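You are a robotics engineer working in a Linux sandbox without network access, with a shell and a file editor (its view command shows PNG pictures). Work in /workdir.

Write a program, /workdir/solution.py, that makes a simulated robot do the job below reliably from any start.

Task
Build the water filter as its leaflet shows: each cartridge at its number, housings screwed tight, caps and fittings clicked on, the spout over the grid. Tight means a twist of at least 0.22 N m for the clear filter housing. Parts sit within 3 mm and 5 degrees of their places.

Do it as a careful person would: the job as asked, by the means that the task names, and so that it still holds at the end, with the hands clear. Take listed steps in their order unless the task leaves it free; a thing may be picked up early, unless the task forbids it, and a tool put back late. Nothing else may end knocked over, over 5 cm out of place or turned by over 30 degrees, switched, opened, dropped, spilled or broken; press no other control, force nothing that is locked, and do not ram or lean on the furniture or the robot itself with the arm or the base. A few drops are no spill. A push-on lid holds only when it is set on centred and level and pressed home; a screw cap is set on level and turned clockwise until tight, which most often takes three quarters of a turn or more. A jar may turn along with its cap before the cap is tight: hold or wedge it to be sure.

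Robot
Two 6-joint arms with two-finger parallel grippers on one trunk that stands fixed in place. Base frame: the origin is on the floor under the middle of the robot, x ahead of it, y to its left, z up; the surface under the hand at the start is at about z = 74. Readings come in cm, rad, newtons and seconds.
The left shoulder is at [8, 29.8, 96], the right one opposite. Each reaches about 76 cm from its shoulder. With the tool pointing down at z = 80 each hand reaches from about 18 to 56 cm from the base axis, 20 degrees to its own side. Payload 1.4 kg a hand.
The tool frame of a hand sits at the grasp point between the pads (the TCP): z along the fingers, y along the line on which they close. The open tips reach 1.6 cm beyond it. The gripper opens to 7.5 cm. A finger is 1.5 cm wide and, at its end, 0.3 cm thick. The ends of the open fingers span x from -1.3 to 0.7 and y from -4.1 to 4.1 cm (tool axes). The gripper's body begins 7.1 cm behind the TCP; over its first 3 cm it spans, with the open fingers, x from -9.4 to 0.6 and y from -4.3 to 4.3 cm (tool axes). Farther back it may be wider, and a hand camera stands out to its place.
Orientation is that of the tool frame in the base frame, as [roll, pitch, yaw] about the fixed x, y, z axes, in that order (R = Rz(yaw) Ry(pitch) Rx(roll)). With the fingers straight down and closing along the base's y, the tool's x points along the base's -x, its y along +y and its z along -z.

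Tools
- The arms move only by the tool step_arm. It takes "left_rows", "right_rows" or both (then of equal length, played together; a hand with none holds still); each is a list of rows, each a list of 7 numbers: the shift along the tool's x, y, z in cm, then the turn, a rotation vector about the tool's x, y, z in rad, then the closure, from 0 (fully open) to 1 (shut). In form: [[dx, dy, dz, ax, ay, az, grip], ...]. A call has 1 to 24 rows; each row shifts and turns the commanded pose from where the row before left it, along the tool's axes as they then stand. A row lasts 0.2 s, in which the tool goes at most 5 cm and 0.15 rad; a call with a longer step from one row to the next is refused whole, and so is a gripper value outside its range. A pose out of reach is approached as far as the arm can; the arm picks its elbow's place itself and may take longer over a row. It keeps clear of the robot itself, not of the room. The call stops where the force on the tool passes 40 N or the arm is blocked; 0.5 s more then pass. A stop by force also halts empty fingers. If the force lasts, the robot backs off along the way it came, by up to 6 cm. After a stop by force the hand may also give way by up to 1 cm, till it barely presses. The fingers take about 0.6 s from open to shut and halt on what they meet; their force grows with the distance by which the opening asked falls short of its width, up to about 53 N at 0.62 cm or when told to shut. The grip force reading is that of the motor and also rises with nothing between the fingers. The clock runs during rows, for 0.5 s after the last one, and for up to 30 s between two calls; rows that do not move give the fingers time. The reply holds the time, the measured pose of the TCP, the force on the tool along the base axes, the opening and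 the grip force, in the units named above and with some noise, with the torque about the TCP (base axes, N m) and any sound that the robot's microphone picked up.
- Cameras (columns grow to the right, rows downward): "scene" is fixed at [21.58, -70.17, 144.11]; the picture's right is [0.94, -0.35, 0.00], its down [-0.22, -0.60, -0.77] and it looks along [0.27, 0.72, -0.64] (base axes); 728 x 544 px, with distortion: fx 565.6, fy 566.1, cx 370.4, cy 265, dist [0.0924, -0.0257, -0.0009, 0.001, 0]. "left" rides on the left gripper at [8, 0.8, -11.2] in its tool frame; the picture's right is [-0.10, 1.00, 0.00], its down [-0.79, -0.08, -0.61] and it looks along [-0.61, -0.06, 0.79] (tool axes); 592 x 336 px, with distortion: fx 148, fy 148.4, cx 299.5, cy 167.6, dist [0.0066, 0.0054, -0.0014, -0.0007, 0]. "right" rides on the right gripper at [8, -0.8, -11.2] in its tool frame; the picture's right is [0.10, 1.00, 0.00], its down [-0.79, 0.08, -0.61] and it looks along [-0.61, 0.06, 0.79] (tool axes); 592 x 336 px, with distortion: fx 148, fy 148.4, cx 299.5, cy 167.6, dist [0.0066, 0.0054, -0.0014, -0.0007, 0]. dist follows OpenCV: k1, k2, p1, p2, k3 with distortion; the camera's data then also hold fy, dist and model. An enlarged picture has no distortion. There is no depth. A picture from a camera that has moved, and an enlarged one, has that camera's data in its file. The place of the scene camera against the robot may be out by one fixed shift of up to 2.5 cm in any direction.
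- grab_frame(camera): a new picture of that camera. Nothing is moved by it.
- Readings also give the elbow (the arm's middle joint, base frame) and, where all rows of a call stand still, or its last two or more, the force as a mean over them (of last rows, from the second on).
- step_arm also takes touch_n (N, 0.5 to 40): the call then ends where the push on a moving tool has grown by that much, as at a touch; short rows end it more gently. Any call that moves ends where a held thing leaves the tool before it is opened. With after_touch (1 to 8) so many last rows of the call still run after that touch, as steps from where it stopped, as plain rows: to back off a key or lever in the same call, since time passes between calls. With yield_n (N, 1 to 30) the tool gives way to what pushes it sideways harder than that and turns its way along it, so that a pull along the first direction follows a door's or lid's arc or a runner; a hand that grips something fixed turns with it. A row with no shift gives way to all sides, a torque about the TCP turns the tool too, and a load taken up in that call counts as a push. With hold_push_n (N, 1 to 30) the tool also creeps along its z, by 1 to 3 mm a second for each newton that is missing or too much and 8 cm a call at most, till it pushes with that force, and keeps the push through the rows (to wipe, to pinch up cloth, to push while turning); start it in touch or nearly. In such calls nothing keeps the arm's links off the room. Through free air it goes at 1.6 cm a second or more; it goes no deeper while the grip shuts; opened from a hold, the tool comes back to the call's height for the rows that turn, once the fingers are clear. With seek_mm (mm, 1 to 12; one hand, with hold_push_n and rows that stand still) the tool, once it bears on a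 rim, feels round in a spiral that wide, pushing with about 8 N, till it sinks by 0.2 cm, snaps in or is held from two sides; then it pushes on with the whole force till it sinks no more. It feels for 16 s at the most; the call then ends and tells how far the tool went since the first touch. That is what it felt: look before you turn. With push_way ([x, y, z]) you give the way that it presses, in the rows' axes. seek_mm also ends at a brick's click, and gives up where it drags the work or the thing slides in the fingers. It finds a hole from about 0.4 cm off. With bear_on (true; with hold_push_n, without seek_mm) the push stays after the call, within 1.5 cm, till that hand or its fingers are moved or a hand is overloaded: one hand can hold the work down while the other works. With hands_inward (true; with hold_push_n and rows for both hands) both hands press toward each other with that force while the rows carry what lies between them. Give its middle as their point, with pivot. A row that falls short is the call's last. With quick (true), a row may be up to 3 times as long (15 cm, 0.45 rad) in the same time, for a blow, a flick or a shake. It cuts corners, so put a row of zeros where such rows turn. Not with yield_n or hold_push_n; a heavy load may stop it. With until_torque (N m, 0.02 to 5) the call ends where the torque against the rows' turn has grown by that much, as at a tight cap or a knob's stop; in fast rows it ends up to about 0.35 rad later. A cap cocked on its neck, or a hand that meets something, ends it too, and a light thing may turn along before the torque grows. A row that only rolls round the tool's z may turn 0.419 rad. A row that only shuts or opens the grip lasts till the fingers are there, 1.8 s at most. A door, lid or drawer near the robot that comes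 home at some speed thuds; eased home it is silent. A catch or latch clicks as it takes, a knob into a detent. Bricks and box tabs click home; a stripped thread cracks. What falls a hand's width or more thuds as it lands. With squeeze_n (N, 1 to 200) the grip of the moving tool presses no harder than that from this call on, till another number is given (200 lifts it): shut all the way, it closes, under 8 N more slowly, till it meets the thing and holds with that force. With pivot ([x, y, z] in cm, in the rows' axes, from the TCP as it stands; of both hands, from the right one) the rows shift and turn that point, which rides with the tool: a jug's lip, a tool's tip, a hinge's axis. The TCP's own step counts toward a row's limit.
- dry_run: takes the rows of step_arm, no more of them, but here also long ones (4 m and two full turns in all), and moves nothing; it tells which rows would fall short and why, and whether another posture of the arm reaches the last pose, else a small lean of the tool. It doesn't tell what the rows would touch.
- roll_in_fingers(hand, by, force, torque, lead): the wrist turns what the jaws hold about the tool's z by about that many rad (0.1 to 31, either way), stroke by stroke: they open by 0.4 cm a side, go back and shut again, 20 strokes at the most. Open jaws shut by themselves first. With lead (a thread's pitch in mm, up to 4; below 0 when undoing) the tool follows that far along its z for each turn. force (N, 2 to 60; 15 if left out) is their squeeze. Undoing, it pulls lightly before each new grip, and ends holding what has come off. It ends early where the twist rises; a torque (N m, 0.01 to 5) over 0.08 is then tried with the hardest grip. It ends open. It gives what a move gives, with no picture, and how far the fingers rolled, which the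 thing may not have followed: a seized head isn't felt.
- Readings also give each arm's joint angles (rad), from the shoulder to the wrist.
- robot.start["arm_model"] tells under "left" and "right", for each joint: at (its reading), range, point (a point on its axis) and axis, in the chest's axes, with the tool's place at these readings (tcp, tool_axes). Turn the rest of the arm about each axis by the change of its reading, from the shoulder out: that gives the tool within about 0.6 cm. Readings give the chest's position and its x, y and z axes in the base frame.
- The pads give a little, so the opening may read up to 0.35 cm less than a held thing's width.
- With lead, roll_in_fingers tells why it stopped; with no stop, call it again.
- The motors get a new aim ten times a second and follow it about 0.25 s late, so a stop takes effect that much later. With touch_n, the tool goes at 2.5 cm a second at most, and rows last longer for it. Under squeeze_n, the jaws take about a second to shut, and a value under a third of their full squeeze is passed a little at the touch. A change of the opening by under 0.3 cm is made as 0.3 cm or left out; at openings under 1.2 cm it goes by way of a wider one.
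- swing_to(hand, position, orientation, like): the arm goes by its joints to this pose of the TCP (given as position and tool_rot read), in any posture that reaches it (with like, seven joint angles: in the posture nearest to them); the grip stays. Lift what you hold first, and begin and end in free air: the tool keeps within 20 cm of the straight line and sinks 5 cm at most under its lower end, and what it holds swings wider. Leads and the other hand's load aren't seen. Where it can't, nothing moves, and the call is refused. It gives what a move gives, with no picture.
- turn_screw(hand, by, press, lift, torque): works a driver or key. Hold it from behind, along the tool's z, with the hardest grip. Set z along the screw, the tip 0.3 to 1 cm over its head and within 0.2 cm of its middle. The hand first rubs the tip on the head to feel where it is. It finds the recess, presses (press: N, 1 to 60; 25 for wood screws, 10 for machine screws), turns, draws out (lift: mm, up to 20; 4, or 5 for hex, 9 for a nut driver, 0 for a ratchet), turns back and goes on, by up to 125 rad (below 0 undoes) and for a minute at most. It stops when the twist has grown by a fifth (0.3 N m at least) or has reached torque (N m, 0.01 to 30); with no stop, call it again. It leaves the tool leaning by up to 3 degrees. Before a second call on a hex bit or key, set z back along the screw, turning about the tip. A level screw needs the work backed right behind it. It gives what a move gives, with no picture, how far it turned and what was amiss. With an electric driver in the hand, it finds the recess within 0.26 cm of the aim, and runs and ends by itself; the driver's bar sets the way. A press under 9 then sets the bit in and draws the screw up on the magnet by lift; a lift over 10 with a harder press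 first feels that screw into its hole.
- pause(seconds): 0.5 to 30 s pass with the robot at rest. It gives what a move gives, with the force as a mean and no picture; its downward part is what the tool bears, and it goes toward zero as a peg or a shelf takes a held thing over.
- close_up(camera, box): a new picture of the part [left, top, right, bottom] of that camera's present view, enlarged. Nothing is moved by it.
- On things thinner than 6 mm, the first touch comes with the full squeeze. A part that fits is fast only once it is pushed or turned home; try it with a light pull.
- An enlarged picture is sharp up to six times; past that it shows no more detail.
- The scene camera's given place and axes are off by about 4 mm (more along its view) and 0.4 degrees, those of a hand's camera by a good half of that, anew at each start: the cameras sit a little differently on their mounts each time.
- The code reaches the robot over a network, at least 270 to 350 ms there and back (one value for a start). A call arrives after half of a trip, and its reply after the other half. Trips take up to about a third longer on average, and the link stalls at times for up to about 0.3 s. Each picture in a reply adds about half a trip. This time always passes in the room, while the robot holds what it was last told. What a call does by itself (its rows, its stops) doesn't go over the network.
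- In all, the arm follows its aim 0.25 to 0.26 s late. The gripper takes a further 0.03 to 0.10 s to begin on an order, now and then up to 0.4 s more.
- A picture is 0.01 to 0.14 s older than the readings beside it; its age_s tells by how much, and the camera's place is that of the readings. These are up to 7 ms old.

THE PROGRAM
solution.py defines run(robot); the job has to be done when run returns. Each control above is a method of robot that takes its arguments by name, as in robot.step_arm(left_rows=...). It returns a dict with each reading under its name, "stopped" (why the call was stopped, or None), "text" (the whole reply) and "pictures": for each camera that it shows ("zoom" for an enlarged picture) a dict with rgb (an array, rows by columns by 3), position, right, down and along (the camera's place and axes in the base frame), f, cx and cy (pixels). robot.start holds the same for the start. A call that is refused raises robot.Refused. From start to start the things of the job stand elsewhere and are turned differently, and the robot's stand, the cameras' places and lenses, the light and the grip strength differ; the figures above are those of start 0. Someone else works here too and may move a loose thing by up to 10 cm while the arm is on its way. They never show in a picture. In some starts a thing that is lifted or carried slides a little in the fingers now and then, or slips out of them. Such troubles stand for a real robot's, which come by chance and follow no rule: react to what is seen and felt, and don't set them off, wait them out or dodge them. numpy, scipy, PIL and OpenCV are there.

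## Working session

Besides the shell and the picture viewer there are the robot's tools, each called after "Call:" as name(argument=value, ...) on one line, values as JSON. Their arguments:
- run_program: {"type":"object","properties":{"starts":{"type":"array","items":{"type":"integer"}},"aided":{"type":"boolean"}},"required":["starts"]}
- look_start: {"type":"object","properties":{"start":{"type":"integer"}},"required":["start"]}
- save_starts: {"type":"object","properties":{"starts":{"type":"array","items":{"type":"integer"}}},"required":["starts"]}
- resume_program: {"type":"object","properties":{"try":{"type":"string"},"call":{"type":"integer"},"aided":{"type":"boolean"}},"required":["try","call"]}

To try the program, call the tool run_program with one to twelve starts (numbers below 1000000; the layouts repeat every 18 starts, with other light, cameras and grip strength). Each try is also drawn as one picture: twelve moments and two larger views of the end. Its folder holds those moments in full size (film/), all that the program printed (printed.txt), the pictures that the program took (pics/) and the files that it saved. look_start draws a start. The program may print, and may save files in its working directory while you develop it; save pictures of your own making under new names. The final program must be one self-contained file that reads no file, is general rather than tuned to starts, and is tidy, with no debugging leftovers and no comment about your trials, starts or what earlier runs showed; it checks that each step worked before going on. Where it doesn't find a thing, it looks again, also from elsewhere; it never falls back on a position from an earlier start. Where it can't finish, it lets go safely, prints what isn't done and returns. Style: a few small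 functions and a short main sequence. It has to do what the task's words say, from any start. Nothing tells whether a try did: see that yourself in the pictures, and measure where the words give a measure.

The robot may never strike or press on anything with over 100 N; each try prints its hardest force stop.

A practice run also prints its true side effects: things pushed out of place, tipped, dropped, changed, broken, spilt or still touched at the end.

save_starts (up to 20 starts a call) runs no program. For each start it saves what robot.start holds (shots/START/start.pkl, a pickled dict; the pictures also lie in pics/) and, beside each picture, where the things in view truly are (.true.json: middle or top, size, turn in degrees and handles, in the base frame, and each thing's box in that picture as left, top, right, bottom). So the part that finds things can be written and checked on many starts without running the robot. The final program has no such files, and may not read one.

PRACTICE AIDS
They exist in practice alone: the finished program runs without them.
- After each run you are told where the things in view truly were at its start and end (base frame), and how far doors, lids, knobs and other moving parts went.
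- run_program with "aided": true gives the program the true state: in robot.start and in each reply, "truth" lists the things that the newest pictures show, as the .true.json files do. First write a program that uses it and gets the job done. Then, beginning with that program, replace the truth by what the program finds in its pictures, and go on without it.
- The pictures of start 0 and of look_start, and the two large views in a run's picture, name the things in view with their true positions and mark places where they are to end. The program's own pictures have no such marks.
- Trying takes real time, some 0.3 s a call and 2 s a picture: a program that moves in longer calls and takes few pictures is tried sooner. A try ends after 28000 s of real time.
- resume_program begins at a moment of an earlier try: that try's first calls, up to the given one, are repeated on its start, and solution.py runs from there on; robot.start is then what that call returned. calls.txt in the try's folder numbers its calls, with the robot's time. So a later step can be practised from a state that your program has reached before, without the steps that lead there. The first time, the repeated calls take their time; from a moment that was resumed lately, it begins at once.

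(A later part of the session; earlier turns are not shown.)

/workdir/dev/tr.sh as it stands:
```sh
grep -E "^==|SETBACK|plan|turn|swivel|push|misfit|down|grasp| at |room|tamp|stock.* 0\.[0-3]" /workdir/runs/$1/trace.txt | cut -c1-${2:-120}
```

```bash
cd /workdir/src; cat l_main.py e_arm.py; cat ../dev/xk.py
```

```text
# ---------------------------------------------------------------- the sequence

def leeway_at(attempt):
    """How much of the margins round the gripper an attempt may use up."""
    return min(attempt / 10, .3)


def choose_part(bench, step, attempt):
    """The loose part to use for a step, seen from close by."""
    seat, ghosts = (bench.base.frame @ step.seat)[:3, 3], []
    for _ in range(4):
        parts = sorted((part for part in bench.loose if part.shape is step.kind), key=lambda p: norm(p.frame[:3, 3] - seat))
        part = parts[0 if norm(parts[0].frame[:3, 3] - seat) < 6 else attempt % len(parts)]
        if part.sure or inspect(bench, part):
            return part
        bench.take_stock(ghosts)
        ghosts.append(part)
    raise Setback('it is not found')


def make_room(bench, step, attempt):
    """Moves away the parts for a step that the steps before it would wall in."""
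    built = [Body(done.kind, bench.base.frame @ done.seat) for done in STEPS[:STEPS.index(step)]
             if done.kind is not step.kind]
    for part in bench.loose:
        if part.shape is step.kind:
            now, then = (taking_costs(bench.arms, part, bench.obstacles(part) + more).min() for more in ([], built))
            say('  room', part.shape.name, now, then) if then > now + .5 else 0  # dev
            if then > now + 3 and inspect(bench, part):
                carry(bench, part, step, leeway_at(attempt), built)


def fit_part(bench, step, attempt):
    """Brings a part to its seat, makes it fast and checks it."""
    part = choose_part(bench, step, attempt)
    for _ in range(5):
        if bench.arm.part or (step.fastening and is_seated(bench, part, step)):
            break
        if not (part.sure or inspect(bench, part)):
            raise Setback('it is not where it was left')
        carry(bench, part, step, leeway_at(attempt))
    else:
        raise Setback('it does not get to its seat')
    for _ in range(4):
        if step.fastening:
            {'tamp': tamp, 'click': click, 'screw': screw}[step.fastening](bench, part, step, leeway_at(attempt))
        else:
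            let_go(bench.arm)
        if check(bench, part, step):
            return bench.attach(part, step.seat)
        if not (step.fastening and is_seated(bench, part, step)):
            break
    raise Setback('it does not sit right')


def recover(bench, step):
    """Gets the hand empty and clear after a setback."""
    arm, part = bench.arm, bench.arm.part
    arm.mishaps.append(arm.goal)
    arm.update_part()
    if part and arm.opening < max(arm.width - .6, arm.width / 2):
        arm.part, part.sure = None, False
    if arm.part and (step.kind is RING or not is_seated(bench, part, step)):
        with suppress(Setback):
            put_down(bench, arm.origin)
    with suppress(Setback):
        let_go(arm)
    with suppress(Setback):
        bench.move(arm.parked)
        bench.track_base()


def persist(bench, step, work):
    """Does the work for a step, trying again after setbacks; tells whether it is done."""
    for arm in bench.arms:
        arm.mishaps, arm.snapped = [], False
    for attempt in range(7):
        checkpoint(bench, step, attempt, work)  # dev
        try:
            work(bench, step, attempt)
            return True
        except (Setback, bench.arm.robot.Refused) as trouble:
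            print(f'{step.kind.name}: {trouble}')
            say('!! SETBACK', trouble, 'c', bench.arm.robot.n)  # dev
            recover(bench, step)
    return False


def run(robot):
    robot = Logged(robot)  # dev
    bench, left = Bench(robot), list(STEPS)
    try:
        bench.set_up() if not resumed(bench, left) else 0  # dev
        # final: bench.set_up()
        for step in left:
            persist(bench, step, make_room)
        while left and persist(bench, left[0], fit_part):
            left.pop(0)
        bench.move(bench.arm.parked)
    except (Setback, robot.Refused) as trouble:
        print(trouble)
    print('Not done: ' + ', '.join(step.kind.name for step in left) if left else 'The water filter is built.')
# ---------------------------------------------------------------- an arm and its camera

FULL_OPENING = 7.5
FRICTION = np.array([.001, .003, .003, .009, .009, .009])  # how far each joint trails its command
STIFFNESS = np.array([300, 450, 290, 25, 13, 9])  # N m per rad
SCENE_VIEW = [0, 0, 728, 544]
TABLE_VIEW = [152, 0, 448, 168]  # the part of a hand's picture that the gripper leaves free


def camera_pose(picture):
    axes = Rotation.from_matrix(np.array([picture[key] for key in ('right', 'down', 'along')]).T)
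    return pose(picture['position'], axes.as_rotvec())


class Camera:
    """lens holds the data of the camera's whole picture, and camera its pose."""

    def __init__(self, robot, name):
        self.robot, self.name, self.lens = robot, name, robot.start['pictures'][name]
        self.table = table_tint(raw_tints(self.lens['rgb']))

    def hand(self):
        return []

    def view(self, picture, blockers):
        return View(picture, self.camera, [*self.hand(), *blockers], self.table)

    def close_up(self, box):
        return self.robot.close_up(camera=self.name, box=[int(edge) for edge in box])['pictures']['zoom']

    def picture(self, box, blockers=()):
        return self.view(self.close_up(box), blockers)

    def zoom(self, points, margin, blockers=()):
        """A picture enlarged on these points."""
        wide = View(self.lens, self.camera)
        seen = apply(inv(self.camera), points)
        at = wide.pixels(np.eye(4), points)[seen[:, 2] > 3]
        if not ((at > 0) & (at < wide.size)).all(1).any():
            raise Setback('out of sight')
        pad = margin * wide.focal / max(np.median(seen[:, 2]), 5)
        low, high = np.maximum(at.min(0) - pad, 0), np.minimum(at.max(0) + pad, wide.size)
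        half = wide.size * np.clip(((high - low) / wide.size).max(), 1 / 6, 1) / 2
        middle = np.clip((low + high) / 2, half, wide.size - half)
        return self.picture([*(middle - half), *(middle + half)], blockers)


class SceneCamera(Camera):
    """The fixed camera."""

    def __init__(self, robot):
        super().__init__(robot, 'scene')
        self.camera = camera_pose(self.lens)


class Arm(Camera):
    """An arm, commanded in true poses: its readings are corrected by what the calibration finds."""

    def __init__(self, robot, name):
        super().__init__(robot, name)
        self.side, self.offsets, self.shift = 1 if name == 'left' else -1, np.zeros(6), np.zeros(3)
        self.read(robot.start)
        self.aim, self.trail, self.closure = self.angles, np.zeros(6), 0.
        self.mount = self.stated_mount = inv(forward(self.side, self.angles)) @ camera_pose(self.lens)
        self.parked = self.aside(.9)
        self.goal, self.mishaps = self.tool, []  # the last pose asked for, and those at which something went wrong
        self.snapped = False  # whether a snap has been heard in this step
        self.part = self.load = self.width = self.origin = None  # what it holds, how, and where it took it

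    def read(self, reply):
        self.reply = reply
        turn = Rotation.from_euler('xyz', reply[f'{self.name}_tool_rot']).as_rotvec()
        self.note(pose(reply[f'{self.name}_position'], turn))
        self.opening = reply[f'{self.name}_gripper_width']

    def note(self, tool):
        self.angles = inverse(self.side, tool)
        self.bent = self.angles + sag(self.side, self.angles)

    @property
    def joints(self):
        return self.bent + self.offsets

    @property
    def tool(self):
        return self.place(self.joints)

    def place(self, joints):
        return pose(self.shift) @ forward(self.side, joints)

    def solve(self, tools):
        return inverse(self.side, pose(-self.shift) @ tools)

    def room(self, joints):
        """How far the joints are from the ends of their ranges."""
        return np.minimum(joints - self.offsets - LOW, HIGH - joints + self.offsets).min(-1)

    def over(self, azimuth, radius, height, lean=0., roll=0.):
        """A tool pose given from the shoulder; azimuth and roll count outward, the fingers lean away."""
        swung = pose((6, 30 * self.side, height)) @ spin('z', azimuth * self.side) @ pose((radius, 0, 0))
        return swung @ spin('y', PI - lean) @ spin('z', roll * self.side)

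    def overlook(self, x, y):
        """A tool pose high above all things, in which the camera has this point of the table in its free view."""
        ahead, outward = x - 6, y * self.side - 30
        far = np.hypot(ahead, outward)
        lean = np.clip((far - 25) / 90, .05, .5)
        radius = np.clip(far + 8.6 + 11 * lean - 37 * np.tan(lean + .27), 20, 52)
        return self.over(np.arctan2(outward, ahead), radius, 102, lean)

    def aside(self, azimuth):
        """A tool pose out of the other arm's way, in sight of the base."""
        return self.over(azimuth, 22, 102, .15, azimuth + .4)

    def step(self, rows, **options):
        """Plays the rows; gives why they were stopped, or None."""
        rows = [[*map(float, row), self.closure] for row in rows]
        self.read(self.robot.step_arm(**{f'{self.name}_rows': rows}, **options))
        self.snapped |= 'snap' in self.reply['text']
        return self.reply['stopped']

    def play(self, aims, **options):
        """Commands these joint angles one after another, from the first, which is the present command."""
        tools = forward(self.side, aims)
        stopped = self.step(log(inv(tools[:-1]) @ tools[1:]), **options)
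        self.aim, self.trail = (self.angles, np.zeros(6)) if stopped else (aims[-1], self.trail)
        return stopped

    def follow(self, path, speed=1., **options):
        """Moves through these joint angles, easing in and out and making up for the joints' friction."""
        path, self.goal = np.vstack([self.joints, path]), self.place(path[-1])
        fine = np.vstack([path[:1]] + [np.linspace(a, b, 9)[1:] for a, b in zip(path, path[1:])])
        tools = forward(self.side, fine)
        steps = log(inv(tools[:-1]) @ tools[1:])
        way = np.r_[0, np.maximum(norm(steps[:, :3], axis=1) / 4.2, norm(steps[:, 3:], axis=1) / .115).cumsum()]
        count = int(1.45 * way[-1] / speed) + 2
        if count > 24:
            half = np.searchsorted(way, way[-1] / 2).clip(1, len(way) - 2)
            return self.follow(fine[1:half + 1], speed, **options) or self.follow(fine[half + 1:], speed, **options)
        times = np.linspace(0, 1, count + 1)
        eased = way[-1] * (times / 4 + 3 / 8 * (1 - np.cos(PI * times)))
        goals = np.array([np.interp(eased, way, joint) for joint in fine.T]).T
        goals -= np.outer(times, sag(self.side, fine[-1]) - sag(self.side, fine[0]))
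        aims, trail = [np.clip(self.aim, self.angles - FRICTION - .01, self.angles + FRICTION + .01)], self.trail
        for change in np.diff(goals, axis=0):
            before, trail = trail, np.clip(trail + 5 * change, -FRICTION, FRICTION)
            aims.append(aims[-1] + change + trail - before)
        self.trail = trail
        before = self.joints; stopped = self.play(aims, **options); note_move(self, before, fine[-1], trail, count, options, stopped); return stopped  # dev
        return self.play(aims, **options)

    def line(self, tool, speed=.5, **options):
        """Moves the tool straight to a pose."""
        motion = log(inv(self.tool) @ tool)
        path = self.solve(self.tool @ exp(np.outer(np.linspace(0, 1, 6)[1:], motion)))
        if self.room(path).min() < -.06:
            raise Setback('out of reach')
        return self.follow(path, speed, **options)

    def reach(self, tool, **options):
        """Moves the tool straight to a pose, and again while the soft joints leave it short."""
        for _ in range(3):
            stopped = self.line(tool, **options)
            if self.miss(tool) < .22:
                break
        return stopped

    def settle(self, tool):
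        """Moves gently toward a pose, and then takes out the strain from whatever it has met."""
        lead, trail = self.aim - self.angles, self.trail
        if not self.line(tool, .3, touch_n=10):
            self.play([self.aim, self.angles + lead])
            self.trail = trail

    def miss(self, tool):
        """How far the tool is from a pose, in cm, counting a turn as the way that it makes at 8 cm."""
        motion = log(inv(self.tool) @ tool)
        return max(norm(motion[:3]), 8 * norm(motion[3:]))

    def update_part(self):
        """Moves the held part's pose along with the tool."""
        if self.part:
            self.part.frame = self.tool @ self.load

    def update_load(self):
        """Takes from the held part's pose how it sits in the fingers."""
        if self.part:
            self.load = inv(self.tool) @ self.part.frame

    def centre(self, goal):
        """Brings the load's foot over a point, by the two joints with the least friction."""
        joints = np.eye(6)[[0, 2]]
        for attempt in range(8):
            here = (self.tool @ self.load)[:3, 3]
            if norm((goal - here)[:2]) < .05 + attempt / 100:
                break
            slopes = ((self.place(self.joints + 1e-3 * joints) @ self.load)[:, :3, 3] - here).T / 1e-3
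            aims = self.aim, self.aim + np.linalg.solve(slopes[:2], (goal - here)[:2]) * (.9, .6) @ joints
            self.play(aims)

    def bearing(self, force):
        """The options that keep the tool pressed down with this force."""
        return dict(hold_push_n=force, push_way=(-forward(self.side, self.angles)[2, :3]).tolist())

    def push(self, force):
        """Pushes the load straight down into its seat until it snaps, and eases off; gives the force that was felt.

        Each joint is commanded beyond its angle by what its share of the force takes, so that no force goes sideways.
        """
        heights = (self.place(self.joints + 1e-3 * np.eye(7, 6, -1)) @ self.load)[:, 2, 3]
        per_newton = 10 * (heights[0] - heights[1:]) / STIFFNESS
        start = self.aim
        aim, felt = start + self.solve(raised(self.tool, -.2)) - self.joints, 0
        for _ in range(4):
            aim = aim + .7 * (force + 1 - felt) * per_newton
            stopped = self.play(np.linspace(self.aim, aim, 6))
            felt = self.reply[f'{self.name}_ft_force'][2]
            say('   push', self.reply[f'{self.name}_ft_force'], (self.tool @ self.load)[:3, 3], stopped)  # dev
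            if stopped or felt > force - 2 or 'snap' in self.reply['text']:
                break
        if not stopped:
            self.play(np.linspace(self.aim, start, 6))
        return felt

    def twist(self, frame, angle):
        """Strains clockwise about the upright axis of a frame and eases off; gives the torque that was felt."""
        start = self.aim
        turned = self.solve(frame @ spin('z', -angle) @ inv(frame) @ self.tool)
        self.play(np.linspace(start, start + turned - self.joints, 4))
        self.step(np.zeros((2, 6)))
        force, torque = (self.reply[f'{self.name}_ft_{what}'] for what in ('force', 'torque'))
        felt = torque[2] + np.cross((self.tool - frame)[:3, 3] / 100, force)[2]
        self.play(np.linspace(self.aim, start, 3))
        return felt

    def grip(self, opening, squeeze=200):
        self.closure = float(np.clip(1 - opening / FULL_OPENING, 0, 1))
        self.step(np.zeros((1, 6)), squeeze_n=squeeze)

    @property
    def camera(self):
        return self.tool @ self.mount

    def hand(self):
        """The bodies of the gripper as its camera sees them."""
        fingers = [Body(FINGERS[side], self.tool @ pose((0, side * self.opening / 2, 0))) for side in (-1, 1)]
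        return fingers + [Body(PALM, self.tool)]

    def limbs(self, joints):
        frames = pose(self.shift) @ np.array(links(self.side, joints))
        return [Body(shape, frames[link]) for link, shape in LIMBS.items()] + [Body(PALM, frames[-1])]

    def close_up(self, box):
        picture = super().close_up(box)
        self.note(camera_pose(picture) @ inv(self.stated_mount))
        return picture

    def find_fingers(self):
        """Corrects the camera's place on the gripper by where it sees the open fingers."""
        view = self.picture([180, 110, 420, 246])
        view.blockers = self.hand()[2:]
        fit = locate([view], OPEN_JAWS, self.tool, doubt(self.mount, .25, .005))
        return inv(fit.frame) @ self.camera if fit.support > .4 else None
KEEP=True;TRIES=5;LIMIT=140
```

```bash
cd /workdir; bash dev/tr.sh 035_start51 130 | grep -v "^   at\|turned\|grasp 5\.\|^   push"
```

```text
  stock housing [66. 31. 77.] up 0.0 0.58 0.47
  stock housing [63. 22. 76.] up 0.01 0.52 0.51
  room housing 3.01 3.62
  room housing 3.01 3.62
  room housing 3.01 3.62
== 0 ring 0 c 73 t 146.1
  plan right 6.96 3.5  lean 49.0 49.0 w 0.5
   grasp 0.5 0.5
  misfit [ 0.18 16.7  16.32  0.  ]
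   tamp left r,z [2.54 1.74] [-7.1, 3.0, 13.2] out -0.96 lean 8.59
   tamp left r,z [2.95 1.03] [-1.1, 1.2, 1.8] out -0.96 lean 8.59
  misfit [0.68 0.15 0.02 0.  ]
== 1 ring 0 c 124 t 271.1
  plan right 6.02 3.46  lean 35.0 35.0 w 0.5
   grasp 0.5 0.5
!! SETBACK there is no way to hold it c 142
== 1 ring 1 c 152 t 343.0
  plan right 6.51 3.88  lean 42.0 42.0 w 0.5
   grasp 0.5 0.5
  misfit [0.14 0.08 0.06 0.  ]
== 2 ring 0 c 184 t 407.0
  plan right 5.24 2.82  lean 35.0 35.0 w 0.5
   grasp 0.48 0.5
  misfit [ 0.35 12.73 12.7   0.  ]
   tamp right r,z [2.79 1.06] [0.3, -0.3, 0.7] out -0.5 lean 8.59
   tamp right r,z [2.94 0.8 ] [-0.4, 1.0, 1.2] out -0.5 lean 8.59
  misfit [0.71 0.27 0.05 0.  ]
== 3 white cartridge 0 c 228 t 476.1
  plan left 3.58 1.61  lean 27.0 28.0 w 3.8
   grasp 3.62 3.8
   down 2.4 [ 0.37 -0.63 24.32] 0.5 [-3.3, 2.6, -2.1] c 256
   down -0.3 [ 0.43 -0.62 -0.04] 0.5 [-2.7, 1.0, 0.9] c 261
  misfit [0.64 0.23 0.12 0.  ]
== 4 black cartridge 0 c 266 t 547.4
  plan left 4.08 1.9  lean 35.0 35.0 w 3.8
   grasp 3.7 3.8
   down 2.4 [ 0.57  0.79 21.55] 0.2 [5.0, -1.9, -0.2] c 293
   down -0.3 [ 0.48  0.38 -0.07] 0.5 [4.4, -2.1, 0.0] c 298
  misfit [0.52 0.06 0.13 0.  ]
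== 5 orange cartridge 0 c 303 t 606.6
  plan left 4.51 2.05  lean 49.0 49.0 w 3.8
   grasp 3.7 3.8
   down 2.4 [ 1.88 -2.8  30.15] 0.9 [-4.0, 2.7, -0.9] c 332
   down 2.4 [ 1.47 -1.54 27.74] 0.6 [-4.7, 2.6, -1.6] c 347
   down 2.4 [ 0.8   0.32 21.1 ] 0.1 [2.5, -0.9, -1.0] c 360
   down -0.3 [ 0.97  0.4  -0.76] 0.2 [0.6, -0.9, 3.8] c 365
  misfit [0.81 0.17 0.16 0.  ]
== 6 cap 0 c 370 t 706.0
  plan left 5.94 2.77  lean 27.0 28.0 w 3
!! SETBACK it is not seen where it should be c 377
== 6 cap 1 c 382 t 733.3
  plan left 6.24 2.95  lean 28.0 28.0 w 3
   grasp 2.88 3
   down -0.3 [ 1.97 -0.84  5.25] 1.2 [-3.0, 1.3, -1.8] c 410
   down -0.3 [ 3.99 -1.66  3.6 ] 0.5 [-6.0, 2.4, -1.1] c 421
  misfit [0.48 0.24 0.01 0.  ]
== 7 cap 0 c 430 t 806.0
  stock housing [67. 43. 77.] up 0.01 0.6 0.56
  stock housing [64. 22. 77.] up 0.0 0.52 0.52
  stock spout [ 49. -20.  76.] up 0.01 0.64 0.63
  stock elbow [39.  0. 75.] up 0.07 0.59 0.64
  plan left 6.75 3.44  lean 36.0 35.0 w 3
   grasp 2.8 3
   down -0.3 [ 3.31 -1.5   1.14] 1.6 [3.3, -1.7, 6.4] c 496
  misfit [0.25 0.45 0.01 0.  ]
== 8 cap 0 c 503 t 962.2
  plan left 8.29 3.55  lean 42.0 42.0 w 3
   grasp 2.84 3
   down -0.3 [ 1.41 -0.66  1.43] 0.8 [-3.7, 0.5, 0.6] c 535
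  misfit [0.07 0.47 0.   0.  ]
== 9 housing 0 c 542 t 1029.5
  plan left 7.16 2.52  lean 167.0 77.0 w 5.76
   down -0.3 [0.42 0.88 1.25] 1.1 [-7.4, 0.4, 1.1] c 591
  turn left -94.8 of -148.97 cost 3.12 lean 35.0 10.13
  misfit [0.04 1.19 0.05 0.  ]
== 10 housing 0 c 658 t 1288.5
  plan left 10.61 2.86 station lean 36.0 36.0 w 5.76
  plan left 4.3 1.54  lean 13.0 77.0 w 5.76
   down -0.3 [-0.69  0.55 -0.47] 0.9 [0.1, -0.9, 0.7] c 716
  turn left -94.8 of -148.97 cost 4.2 lean 49.0 10.52
  misfit [0.46 1.28 0.16 0.  ]
== 11 housing 0 c 792 t 1595.5
  plan left 11.38 3.68 station lean 28.0 29.0 w 5.76
  plan left 4.11 1.54  lean 34.0 56.0 w 5.76
   down -0.3 [-0.57  0.26 -0.54] 1.3 [1.3, -0.9, -0.5] c 879
  turn right -94.8 of -148.97 cost 3.46 lean 42.0 10.1
  misfit [0.43 0.13 0.05 0.  ]
== 12 dish 0 c 961 t 1953.4
  plan right 8.46 3.64  lean 35.0 35.0 w 0.22
   grasp 0.18 0.22
   down -0.3 [0.75 0.7  3.61] 0.5 [-3.6, -3.5, 0.7] c 990
   down -0.3 [-0.27 -0.36  2.57] 0.9 [-3.4, -4.5, 0.2] c 1003
  misfit [0.21 0.45 0.26 0.34]
== 13 grid 0 c 1008 t 2036.2
  plan right 5.93 2.07  lean 35.0 35.0 w 4.7
   grasp 4.6 4.7
   down -0.3 [-0.2  -0.13 -1.97] 0.5 [-1.8, -1.1, 0.7] c 1039
  misfit [0.41 0.39 0.22 0.44]
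== 14 elbow 0 c 1044 t 2107.8
  plan left 6.48 3.65  lean 33.0 56.0 w 3.44
   grasp 3.32 3.44
   down 0.6 [ 0.52 -1.    7.13] 0.7 [-2.9, 4.3, 2.0] c 1077
   down -0.3 [ 0.04 -0.97  1.31] 0.9 [-1.8, 4.3, 1.8] c 1082
  turn right 95.74 of 164.12 cost 3.66 lean 42.0 2.42
   grasp 3.32 3.44
   swivel 163.96 foot [-0.32 -0.21  2.23] lean 1.2 [-2.6, 2.2, 5.9] [-0.15, 0.13, -0.07] c 1098
  turn right 68.71 of 68.71 cost 3.62 lean 42.0 2.2
   grasp 2.04 2.2
   swivel 67.48 foot [-0.75 -0.76  1.07] lean 5.22 [-3.4, -1.7, 0.5] [0.01, -0.04, 0.03] c 1113
   swivel 1.24 foot [ 0.72 -0.18  1.64] lean 5.52 [-4.6, -1.7, 1.7] [-0.05, -0.04, -0.03] c 1118
  misfit [1.65 0.74 1.6  1.96]
== 15 knob 0 c 1125 t 2282.9
  plan right 3.34 1.48  lean 28.0 28.0 w 3
   grasp 2.88 3
   down 0.6 [0.04 1.7  6.56] 0.6 [-1.8, -0.9, 1.3] c 1156
   down -0.3 [ 1.    2.26 -1.32] 0.5 [-3.4, -1.7, 1.4] c 1161
  misfit [0.16 0.77 0.   0.  ]
== 16 spout 0 c 1168 t 2363.7
  plan right 9.21 6.32  lean 6.0 84.0 w 0.96
   grasp 0.9 0.96
   down 0.6 [0.45 0.41 3.83] 1.5 [-1.1, -1.8, 1.4] c 1196
   down -0.3 [0.98 0.91 0.51] 1.4 [-2.8, -2.8, 3.2] c 1201
  turn left 94.75 of 135.36 cost 4.2 lean 14.0 8.57
   grasp 0.9 0.96
   swivel 135.79 foot [ 1.42 -0.41  2.8 ] lean 0.84 [-3.6, 1.4, 0.5] [0.03, 0.04, 0.01] c 1217
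  turn left 27.21 of 40.81 cost 2.66 lean 14.0 2.19
   grasp 3.32 3.34
   swivel 40.05 foot [0.55 0.47 1.66] lean 0.85 [5.6, 0.2, 5.0] [0.14, 0.17, -0.06] c 1232
  turn left 13.73 of 13.73 cost 2.45 lean 14.0 2.19
   grasp 3.22 3.34
   swivel 19.55 foot [ 0.34  2.53 -5.47] lean 2.39 [3.2, 2.1, 9.5] [0.11, -0.32, 0.02] c 1247
   swivel -4.0 foot [ 1.94  3.41 -0.59] lean 1.28 [1.8, 1.9, 7.7] [0.04, -0.28, -0.1] c 1251
   swivel -0.88 foot [ 0.44 -0.75  2.69] lean 1.46 [-3.9, 2.6, 6.1] [-0.01, -0.26, 0.08] c 1255
!! SETBACK it has not clicked c 1262
== 16 spout 1 c 1268 t 2570.0
  turn left -0.11 of -0.11 cost 2.55 lean 28.0 2.15
   grasp 3.34 3.34
   swivel -1.68 foot [-0.6   1.25 -0.84] lean 3.17 [1.0, 1.8, 6.2] [0.0, -0.27, 0.03] c 1279
   swivel 0.4 foot [-0.03 -0.01  2.77] lean 2.73 [-4.4, 1.7, 3.7] [-0.1, -0.08, 0.07] c 1283
!! SETBACK it has not clicked c 1290
== 16 spout 2 c 1296 t 2633.4
  turn left 2.08 of 2.08 cost 2.95 lean 35.0 2.13
   grasp 3.24 3.34
   swivel 1.1 foot [ 0.46 -0.21  1.89] lean 0.61 [1.4, 0.8, 3.2] [0.21, 0.07, 0.04] c 1305
  misfit [0.43 0.86 0.18 1.17]
```

```bash
cd /workdir; bash dev/tr.sh 035_start38 130 | grep -v "^   at\|turned\|grasp 5\.\|^   push"; ls runs/035_start52 | grep state
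```

```text
  stock housing [62. 33. 77.] up 0.01 0.51 0.52
  stock elbow [36. 11. 75.] up 0.04 0.56 0.64
== 0 ring 0 c 72 t 144.5
  plan right 8.7 4.26  lean 49.0 49.0 w 0.5
   grasp 0.51 0.5
  misfit [0.54 0.36 0.06 0.  ]
== 1 ring 0 c 100 t 228.8
  plan right 6.05 3.36  lean 42.0 42.0 w 0.5
   grasp 0.44 0.5
  misfit [0.47 0.24 0.01 0.  ]
== 2 ring 0 c 126 t 277.1
  plan right 5.39 2.98  lean 28.0 28.0 w 0.5
   grasp 0.48 0.5
  misfit [ 0.16 14.65 12.23  0.  ]
   tamp right r,z [2.55 1.66] [-2.1, -2.1, 7.7] out -0.98 lean 17.19
   tamp right r,z [2.92 1.03] [-2.1, -0.1, 0.7] out -0.98 lean 17.19
  misfit [ 0.21 13.45 11.41  0.  ]
   tamp right r,z [2.54 1.56] [-4.5, -1.2, 11.7] out -0.96 lean 17.19
   tamp right r,z [2.93 0.87] [-1.4, -0.8, 5.1] out -0.96 lean 17.19
  misfit [ 0.39 11.97  9.39  0.  ]
   tamp right r,z [2.39 1.55] [-2.8, -2.6, 11.8] out -1.0 lean 17.19
   tamp right r,z [2.84 0.85] [-4.1, -2.3, 0.5] out -1.0 lean 17.19
  misfit [0.37 0.28 0.01 0.  ]
== 3 white cartridge 0 c 200 t 411.3
  plan left 3.65 1.73  lean 28.0 28.0 w 3.8
   grasp 3.71 3.8
   down 2.4 [ 2.02 -1.31 27.02] 0.9 [-3.1, 0.0, -1.4] c 239
   down -0.3 [ 0.55 -0.52  0.18] 0.6 [0.0, -0.5, 1.3] c 244
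  misfit [0.25 0.12 0.09 0.  ]
== 4 black cartridge 0 c 249 t 498.8
  plan left 3.86 1.75  lean 35.0 35.0 w 3.8
   grasp 3.66 3.8
   down 2.4 [-0.2   0.45 23.67] 0.2 [3.9, -0.9, 0.8] c 278
   down -0.3 [ 0.53 -0.4  -0.13] 0.6 [1.9, -1.0, 1.4] c 283
  misfit [0.18 0.29 0.05 0.  ]
== 5 orange cartridge 0 c 288 t 564.0
  plan left 4.01 1.66  lean 42.0 42.0 w 3.8
   grasp 3.71 3.8
   down 2.4 [ 1.24 -0.3  18.47] 0.1 [2.0, -0.5, -0.1] c 314
   down -0.3 [ 0.7   0.02 -0.78] 0.4 [-6.9, 3.0, -1.4] c 319
  misfit [0.61 0.42 0.18 0.  ]
== 6 cap 0 c 324 t 625.3
  plan left 6.17 3.04  lean 28.0 28.0 w 3
   grasp 2.82 3
   down -0.3 [ 1.82 -1.02  5.32] 1.0 [-3.0, 0.6, -1.6] c 352
   down -0.3 [ 1.16 -0.42  1.41] 0.7 [3.0, -0.7, 2.3] c 368
  misfit [0.04 0.2  0.   0.  ]
== 7 cap 0 c 375 t 704.4
  plan left 6.35 3.08  lean 36.0 35.0 w 3
   grasp 2.86 3
   down -0.3 [ 4.14 -1.2   1.57] 1.3 [-5.1, 1.3, 1.7] c 405
  misfit [0.04 0.21 0.   0.  ]
== 8 cap 0 c 412 t 764.9
  plan left 6.99 3.51  lean 43.0 42.0 w 3
   grasp 2.87 3
   down -0.3 [ 2.43 -1.23  1.22] 0.4 [-0.5, -0.1, 2.2] c 449
  misfit [0.1 0.7 0.  0. ]
== 9 housing 0 c 456 t 835.3
  plan left 4.32 2.26  lean 42.0 42.0 w 5.76
   down -0.3 [-1.96  1.12  1.6 ] 0.4 [-5.2, 0.3, 3.7] c 492
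  turn left -94.8 of -148.97 cost 3.06 lean 35.0 10.13
  misfit [0.69 1.92 0.14 0.  ]
== 10 housing 0 c 558 t 1064.5
  plan left 9.89 2.33 station lean 36.0 36.0 w 5.76
  plan left 4.02 1.56  lean 27.0 63.0 w 5.76
   down -0.3 [-2.    1.51  0.74] 0.6 [-6.0, 2.4, 4.0] c 614
  turn left -94.8 of -148.97 cost 3.94 lean 49.0 10.06
  misfit [1.75 0.95 0.85 0.  ]
== 11 housing 0 c 693 t 1385.1
  plan left 10.9 2.94 station lean 43.0 43.0 w 5.76
  plan left 4.27 1.55  lean 21.0 70.0 w 5.76
   down -0.3 [0.29 0.7  1.67] 1.1 [-2.6, 0.7, 0.9] c 744
  turn right -94.8 of -148.97 cost 3.93 lean 49.0 10.06
  misfit [1.18 0.63 1.1  0.  ]
== 12 dish 0 c 815 t 1677.8
  plan left 7.96 3.75  lean 29.0 28.0 w 0.22
   grasp 0.2 0.22
   down -0.3 [ 0.33 -0.12  2.52] 0.9 [-2.4, 1.4, -0.4] c 847
  misfit [0.15 0.14 0.02 0.75]
== 13 grid 0 c 852 t 1753.2
  plan right 6.54 2.03  lean 35.0 35.0 w 4.7
   grasp 4.61 4.7
   down -0.3 [-1.44 -0.61 -0.94] 0.4 [3.0, 1.6, -1.2] c 885
  misfit [1.35 0.12 0.26 0.5 ]
== 14 elbow 0 c 890 t 1846.3
  plan left 10.78 2.24 station lean 2.0 2.0 w 3.05
   grasp 3.09 3.05
  plan left 5.31 2.94  lean 24.0 63.0 w 3.44
   grasp 3.3 3.44
   down 0.6 [ 1.93 -3.54 11.17] 0.5 [-1.6, 1.3, 3.1] c 940
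   down 0.6 [ 0.74 -1.    8.13] 1.0 [0.7, -0.2, 1.7] c 948
   down -0.3 [-0.11 -0.22  1.2 ] 1.1 [-6.6, 5.5, 3.9] c 951
  turn left -119.62 of -119.62 cost 3.91 lean 35.0 2.8
   grasp 2.06 2.2
   swivel -118.64 foot [ 0.48 -0.17  2.2 ] lean 0.8 [-0.3, -0.4, 3.6] [-0.01, 0.02, 0.02] c 964
   swivel -0.35 foot [ 0.04 -0.31  2.28] lean 1.83 [-1.1, 0.9, 0.6] [0.04, -0.03, 0.07] c 971
  misfit [0.14 0.75 0.02 1.01]
== 15 knob 0 c 978 t 2033.9
  plan right 3.84 1.93  lean 27.0 28.0 w 3
   grasp 2.84 3
   down 0.6 [ 0.18 -0.39  7.73] 0.7 [-2.5, -1.5, 0.5] c 1008
   down -0.3 [ 0.53  0.07 -0.62] 1.0 [-4.0, -3.4, 0.2] c 1013
  misfit [0.27 0.01 0.01 0.  ]
== 16 spout 0 c 1020 t 2118.3
  plan left 7.6 5.22  lean 56.0 49.0 w 0.96
   grasp 0.88 0.96
   down 0.6 [ 0.7  -1.13  7.5 ] 0.4 [-2.1, 2.7, -1.0] c 1052
   down -0.3 [ 0.67 -0.9   0.5 ] 1.3 [0.7, -2.4, 0.4] c 1057
  turn left 79.62 of 119.43 cost 4.16 lean 14.0 8.57
   grasp 0.88 0.96
   swivel 119.09 foot [0.25 0.07 1.62] lean 0.15 [-1.8, 0.8, 0.5] [-0.01, -0.02, 0.08] c 1074
  turn left 26.04 of 39.06 cost 2.3 lean 14.0 2.19
   grasp 3.32 3.34
   swivel 38.9 foot [ 3.59  4.37 -1.03] lean 0.54 [-4.7, 0.5, 1.7] [-0.06, -0.14, 0.03] c 1091
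  turn left 13.88 of 13.88 cost 2.14 lean 14.0 2.19
   grasp 3.23 3.34
   swivel 14.61 foot [0.68 0.15 0.69] lean 0.65 [-4.1, 2.0, 4.6] [-0.08, -0.18, 0.04] c 1107
   swivel 1.68 foot [ 0.83 -0.09  1.08] lean 0.43 [3.1, 1.9, 2.8] [0.12, -0.1, -0.08] c 1111
   swivel 0.85 foot [0.62 0.05 0.93] lean 0.86 [2.0, 2.2, 3.3] [0.08, -0.16, -0.08] c 1115
!! SETBACK it has not clicked c 1122
== 16 spout 1 c 1130 t 2347.1
  turn left 0.25 of 0.25 cost 2.07 lean 14.0 2.19
   grasp 3.33 3.34
   swivel -1.69 foot [0.45 0.68 2.26] lean 2.68 [-2.4, 8.5, 17.7] [-0.08, -0.65, 0.08] c 1141
   swivel -1.18 foot [ 0.05 -0.3   1.91] lean 3.11 [-1.7, 7.2, 17.9] [-0.11, -0.55, 0.14] c 1146
!! SETBACK it has not clicked c 1151
== 16 spout 2 c 1159 t 2411.0
  turn left -0.93 of -0.93 cost 2.9 lean 35.0 2.13
   grasp 3.25 3.34
   swivel 3.56 foot [1.24 0.31 1.46] lean 1.22 [-3.3, -0.8, 1.3] [0.03, 0.03, 0.04] c 1168
   swivel 0.31 foot [ 0.69 -0.01  1.84] lean 0.74 [4.1, 2.2, -0.4] [0.17, 0.06, -0.05] c 1172
  misfit [0.62 1.11 0.09 1.1 ]
state123.pkl
state148.pkl
state157.pkl
state195.pkl
state201.pkl
state229.pkl
state235.pkl
state240.pkl
state245.pkl
state330.pkl
state419.pkl
state91.pkl
```

```bash
cd /workdir; for s in 51 38; do sed -n '/== 16 spout 0/,$p' runs/035_start$s/trace.txt | grep -E "push|SETBACK|==|turn |at |grasp" | cut -c1-160; grep -n "snap" runs/035_start$s/calls.log | cut -c1-100 | tail -8; done; grep -h "push" runs/035_start{51,38}/trace.txt | head -40 | cut -c1-120
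```

```text
== 16 spout 0 c 1168 t 2363.7
   at [ 1.73  0.71 -1.14] 
   grasp 0.9 0.96
  turn left 94.75 of 135.36 cost 4.2 lean 14.0 8.57
   at [ 1.17 -0.21  1.78] 
   grasp 0.9 0.96
  turn left 27.21 of 40.81 cost 2.66 lean 14.0 2.19
   at [-0.   -0.29 -0.12] 
   grasp 3.32 3.34
  turn left 13.73 of 13.73 cost 2.45 lean 14.0 2.19
   at [ 0.53 -1.06 -1.23] 
   grasp 3.22 3.34
   push [-3.6, 3.0, 24.9] [49.02 12.83 76.92] None
   push [-1.6, 2.0, 26.9] [48.89 12.88 76.76] None
   push [-1.3, 0.8, 27.1] [48.78 12.93 76.58] None
   push [0.5, 0.5, 27.3] [48.72 12.99 76.37] None
!! SETBACK it has not clicked c 1262
== 16 spout 1 c 1268 t 2570.0
  turn left -0.11 of -0.11 cost 2.55 lean 28.0 2.15
   at [ 1.55  0.58 -1.31] 
   grasp 3.34 3.34
   push [-0.8, 1.8, 22.0] [49.13 12.79 76.82] None
   push [0.7, 1.0, 27.1] [48.94 12.91 76.58] None
   push [-0.8, 0.6, 26.9] [48.88 13.01 76.33] None
   push [-2.3, -0.1, 30.9] [48.82 13.16 76.04] None
!! SETBACK it has not clicked c 1290
== 16 spout 2 c 1296 t 2633.4
  turn left 2.08 of 2.08 cost 2.95 lean 35.0 2.13
   at [-0.    1.41 -0.85] 
   grasp 3.24 3.34
   push [0.8, 0.7, 21.9] [49.11 12.91 76.52] None
239:424 800.3 step_arm left rows 5 {} p [56.14, 10.83, 87.39] F [-0.5, 1.1, 26.1] w 2.88 None | hear
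281:497 956.5 step_arm left rows 5 {} p [56.75, 2.22, 88.23] F [-4.5, 2.5, 20.5] w 2.8 None | heard:
301:536 1024.2 step_arm left rows 5 {} p [56.87, -6.38, 88.31] F [-1.5, 1.8, 17.7] w 2.84 None | hea
682:1119 2277.3 step_arm right rows 5 {} p [48.21, -9.46, 79.14] F [-0.3, -2.4, 20.7] w 2.04 None | 
706:1162 2358.0 step_arm right rows 5 {} p [48.06, -4.27, 78.93] F [-2.7, -2.8, 22.8] w 2.88 None | 
789:1306 2657.4 step_arm left rows 5 {} p [49.29, 13.11, 79.63] F [0.8, 0.7, 21.9] w 3.24 None | hea
== 16 spout 0 c 1020 t 2118.3
   at [-0.95 -0.15  0.75] 
   grasp 0.88 0.96
  turn left 79.62 of 119.43 cost 4.16 lean 14.0 8.57
   at [-1.47 -0.25 -0.31] 
   grasp 0.88 0.96
  turn left 26.04 of 39.06 cost 2.3 lean 14.0 2.19
   at [-2.06  0.65 -0.01] 
   grasp 3.32 3.34
  turn left 13.88 of 13.88 cost 2.14 lean 14.0 2.19
   at [ 1.02  0.99 -2.68] 
   grasp 3.23 3.34
   push [-3.1, 2.8, 18.4] [49.51 16.2  76.88] None
   push [0.6, 1.9, 26.2] [49.26 16.29 76.63] None
   push [-2.3, 1.1, 25.8] [49.2  16.34 76.45] None
   push [0.6, -0.1, 27.6] [49.06 16.42 76.21] None
!! SETBACK it has not clicked c 1122
== 16 spout 1 c 1130 t 2347.1
  turn left 0.25 of 0.25 cost 2.07 lean 14.0 2.19
   at [-0.8  -0.56 -3.01] 
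   grasp 3.33 3.34
   push [2.0, 3.6, 30.4] [49.08 16.1  76.39] None
   push [-1.4, 4.2, 32.8] [49.06 16.1  76.32] None
!! SETBACK it has not clicked c 1151
== 16 spout 2 c 1159 t 2411.0
  turn left -0.93 of -0.93 cost 2.9 lean 35.0 2.13
   at [-1.62  0.5  -1.28] 
   grasp 3.25 3.34
   push [3.2, 2.0, 21.0] [49.45 16.35 76.65] None
199:369 698.7 step_arm left rows 5 {} p [57.13, 15.95, 87.92] F [-1.0, -0.2, 19.3] w 2.82 None | hea
220:406 758.9 step_arm left rows 5 {} p [57.38, 7.63, 87.79] F [-4.3, 1.6, 20.8] w 2.86 None | heard
245:450 829.7 step_arm left rows 5 {} p [57.16, -1.19, 87.45] F [-2.4, 2.6, 20.9] w 2.87 None | hear
597:972 2028.1 step_arm left rows 5 {} p [48.98, -2.48, 79.59] F [-0.8, 0.2, 21.2] w 2.06 None | hea
620:1014 2112.5 step_arm right rows 5 {} p [48.23, 1.53, 79.71] F [-2.9, -3.3, 25.3] w 2.84 None | h
711:1173 2442.7 step_arm left rows 5 {} p [49.1, 17.51, 79.29] F [3.2, 2.0, 21.0] w 3.25 None | hear
   push [-3.2, 0.8, 22.2] [57.6  11.48 86.31] None
   push [-1.4, 0.6, 25.6] [57.29 11.45 85.9 ] None
   push [-0.5, 1.1, 26.1] [57.11 11.52 85.48] None
   push [-4.5, 2.5, 20.5] [57.82  2.51 86.1 ] None
   push [-1.5, 1.8, 17.7] [57.76 -6.03 86.15] None
   push [-0.3, -2.4, 20.7] [49.04 -7.98 76.91] None
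   push [-2.7, -2.8, 22.8] [49.03 -2.42 76.97] None
   push [-3.6, 3.0, 24.9] [49.02 12.83 76.92] None
   push [-1.6, 2.0, 26.9] [48.89 12.88 76.76] None
   push [-1.3, 0.8, 27.1] [48.78 12.93 76.58] None
   push [0.5, 0.5, 27.3] [48.72 12.99 76.37] None
   push [-0.8, 1.8, 22.0] [49.13 12.79 76.82] None
   push [0.7, 1.0, 27.1] [48.94 12.91 76.58] None
   push [-0.8, 0.6, 26.9] [48.88 13.01 76.33] None
   push [-2.3, -0.1, 30.9] [48.82 13.16 76.04] None
   push [0.8, 0.7, 21.9] [49.11 12.91 76.52] None
   push [-1.0, -0.2, 19.3] [57.9  14.67 86.43] None
   push [-4.3, 1.6, 20.8] [58.08  6.01 86.29] None
   push [-2.4, 2.6, 20.9] [57.66 -2.95 86.2 ] None
   push [-0.8, 0.2, 21.2] [49.04 -4.33 76.84] None
   push [-2.9, -3.3, 25.3] [49.11  0.81 76.91] None
   push [-3.1, 2.8, 18.4] [49.51 16.2  76.88] None
   push [0.6, 1.9, 26.2] [49.26 16.29 76.63] None
   push [-2.3, 1.1, 25.8] [49.2  16.34 76.45] None
   push [0.6, -0.1, 27.6] [49.06 16.42 76.21] None
   push [2.0, 3.6, 30.4] [49.08 16.1  76.39] None
   push [-1.4, 4.2, 32.8] [49.06 16.1  76.32] None
   push [3.2, 2.0, 21.0] [49.45 16.35 76.65] None
```

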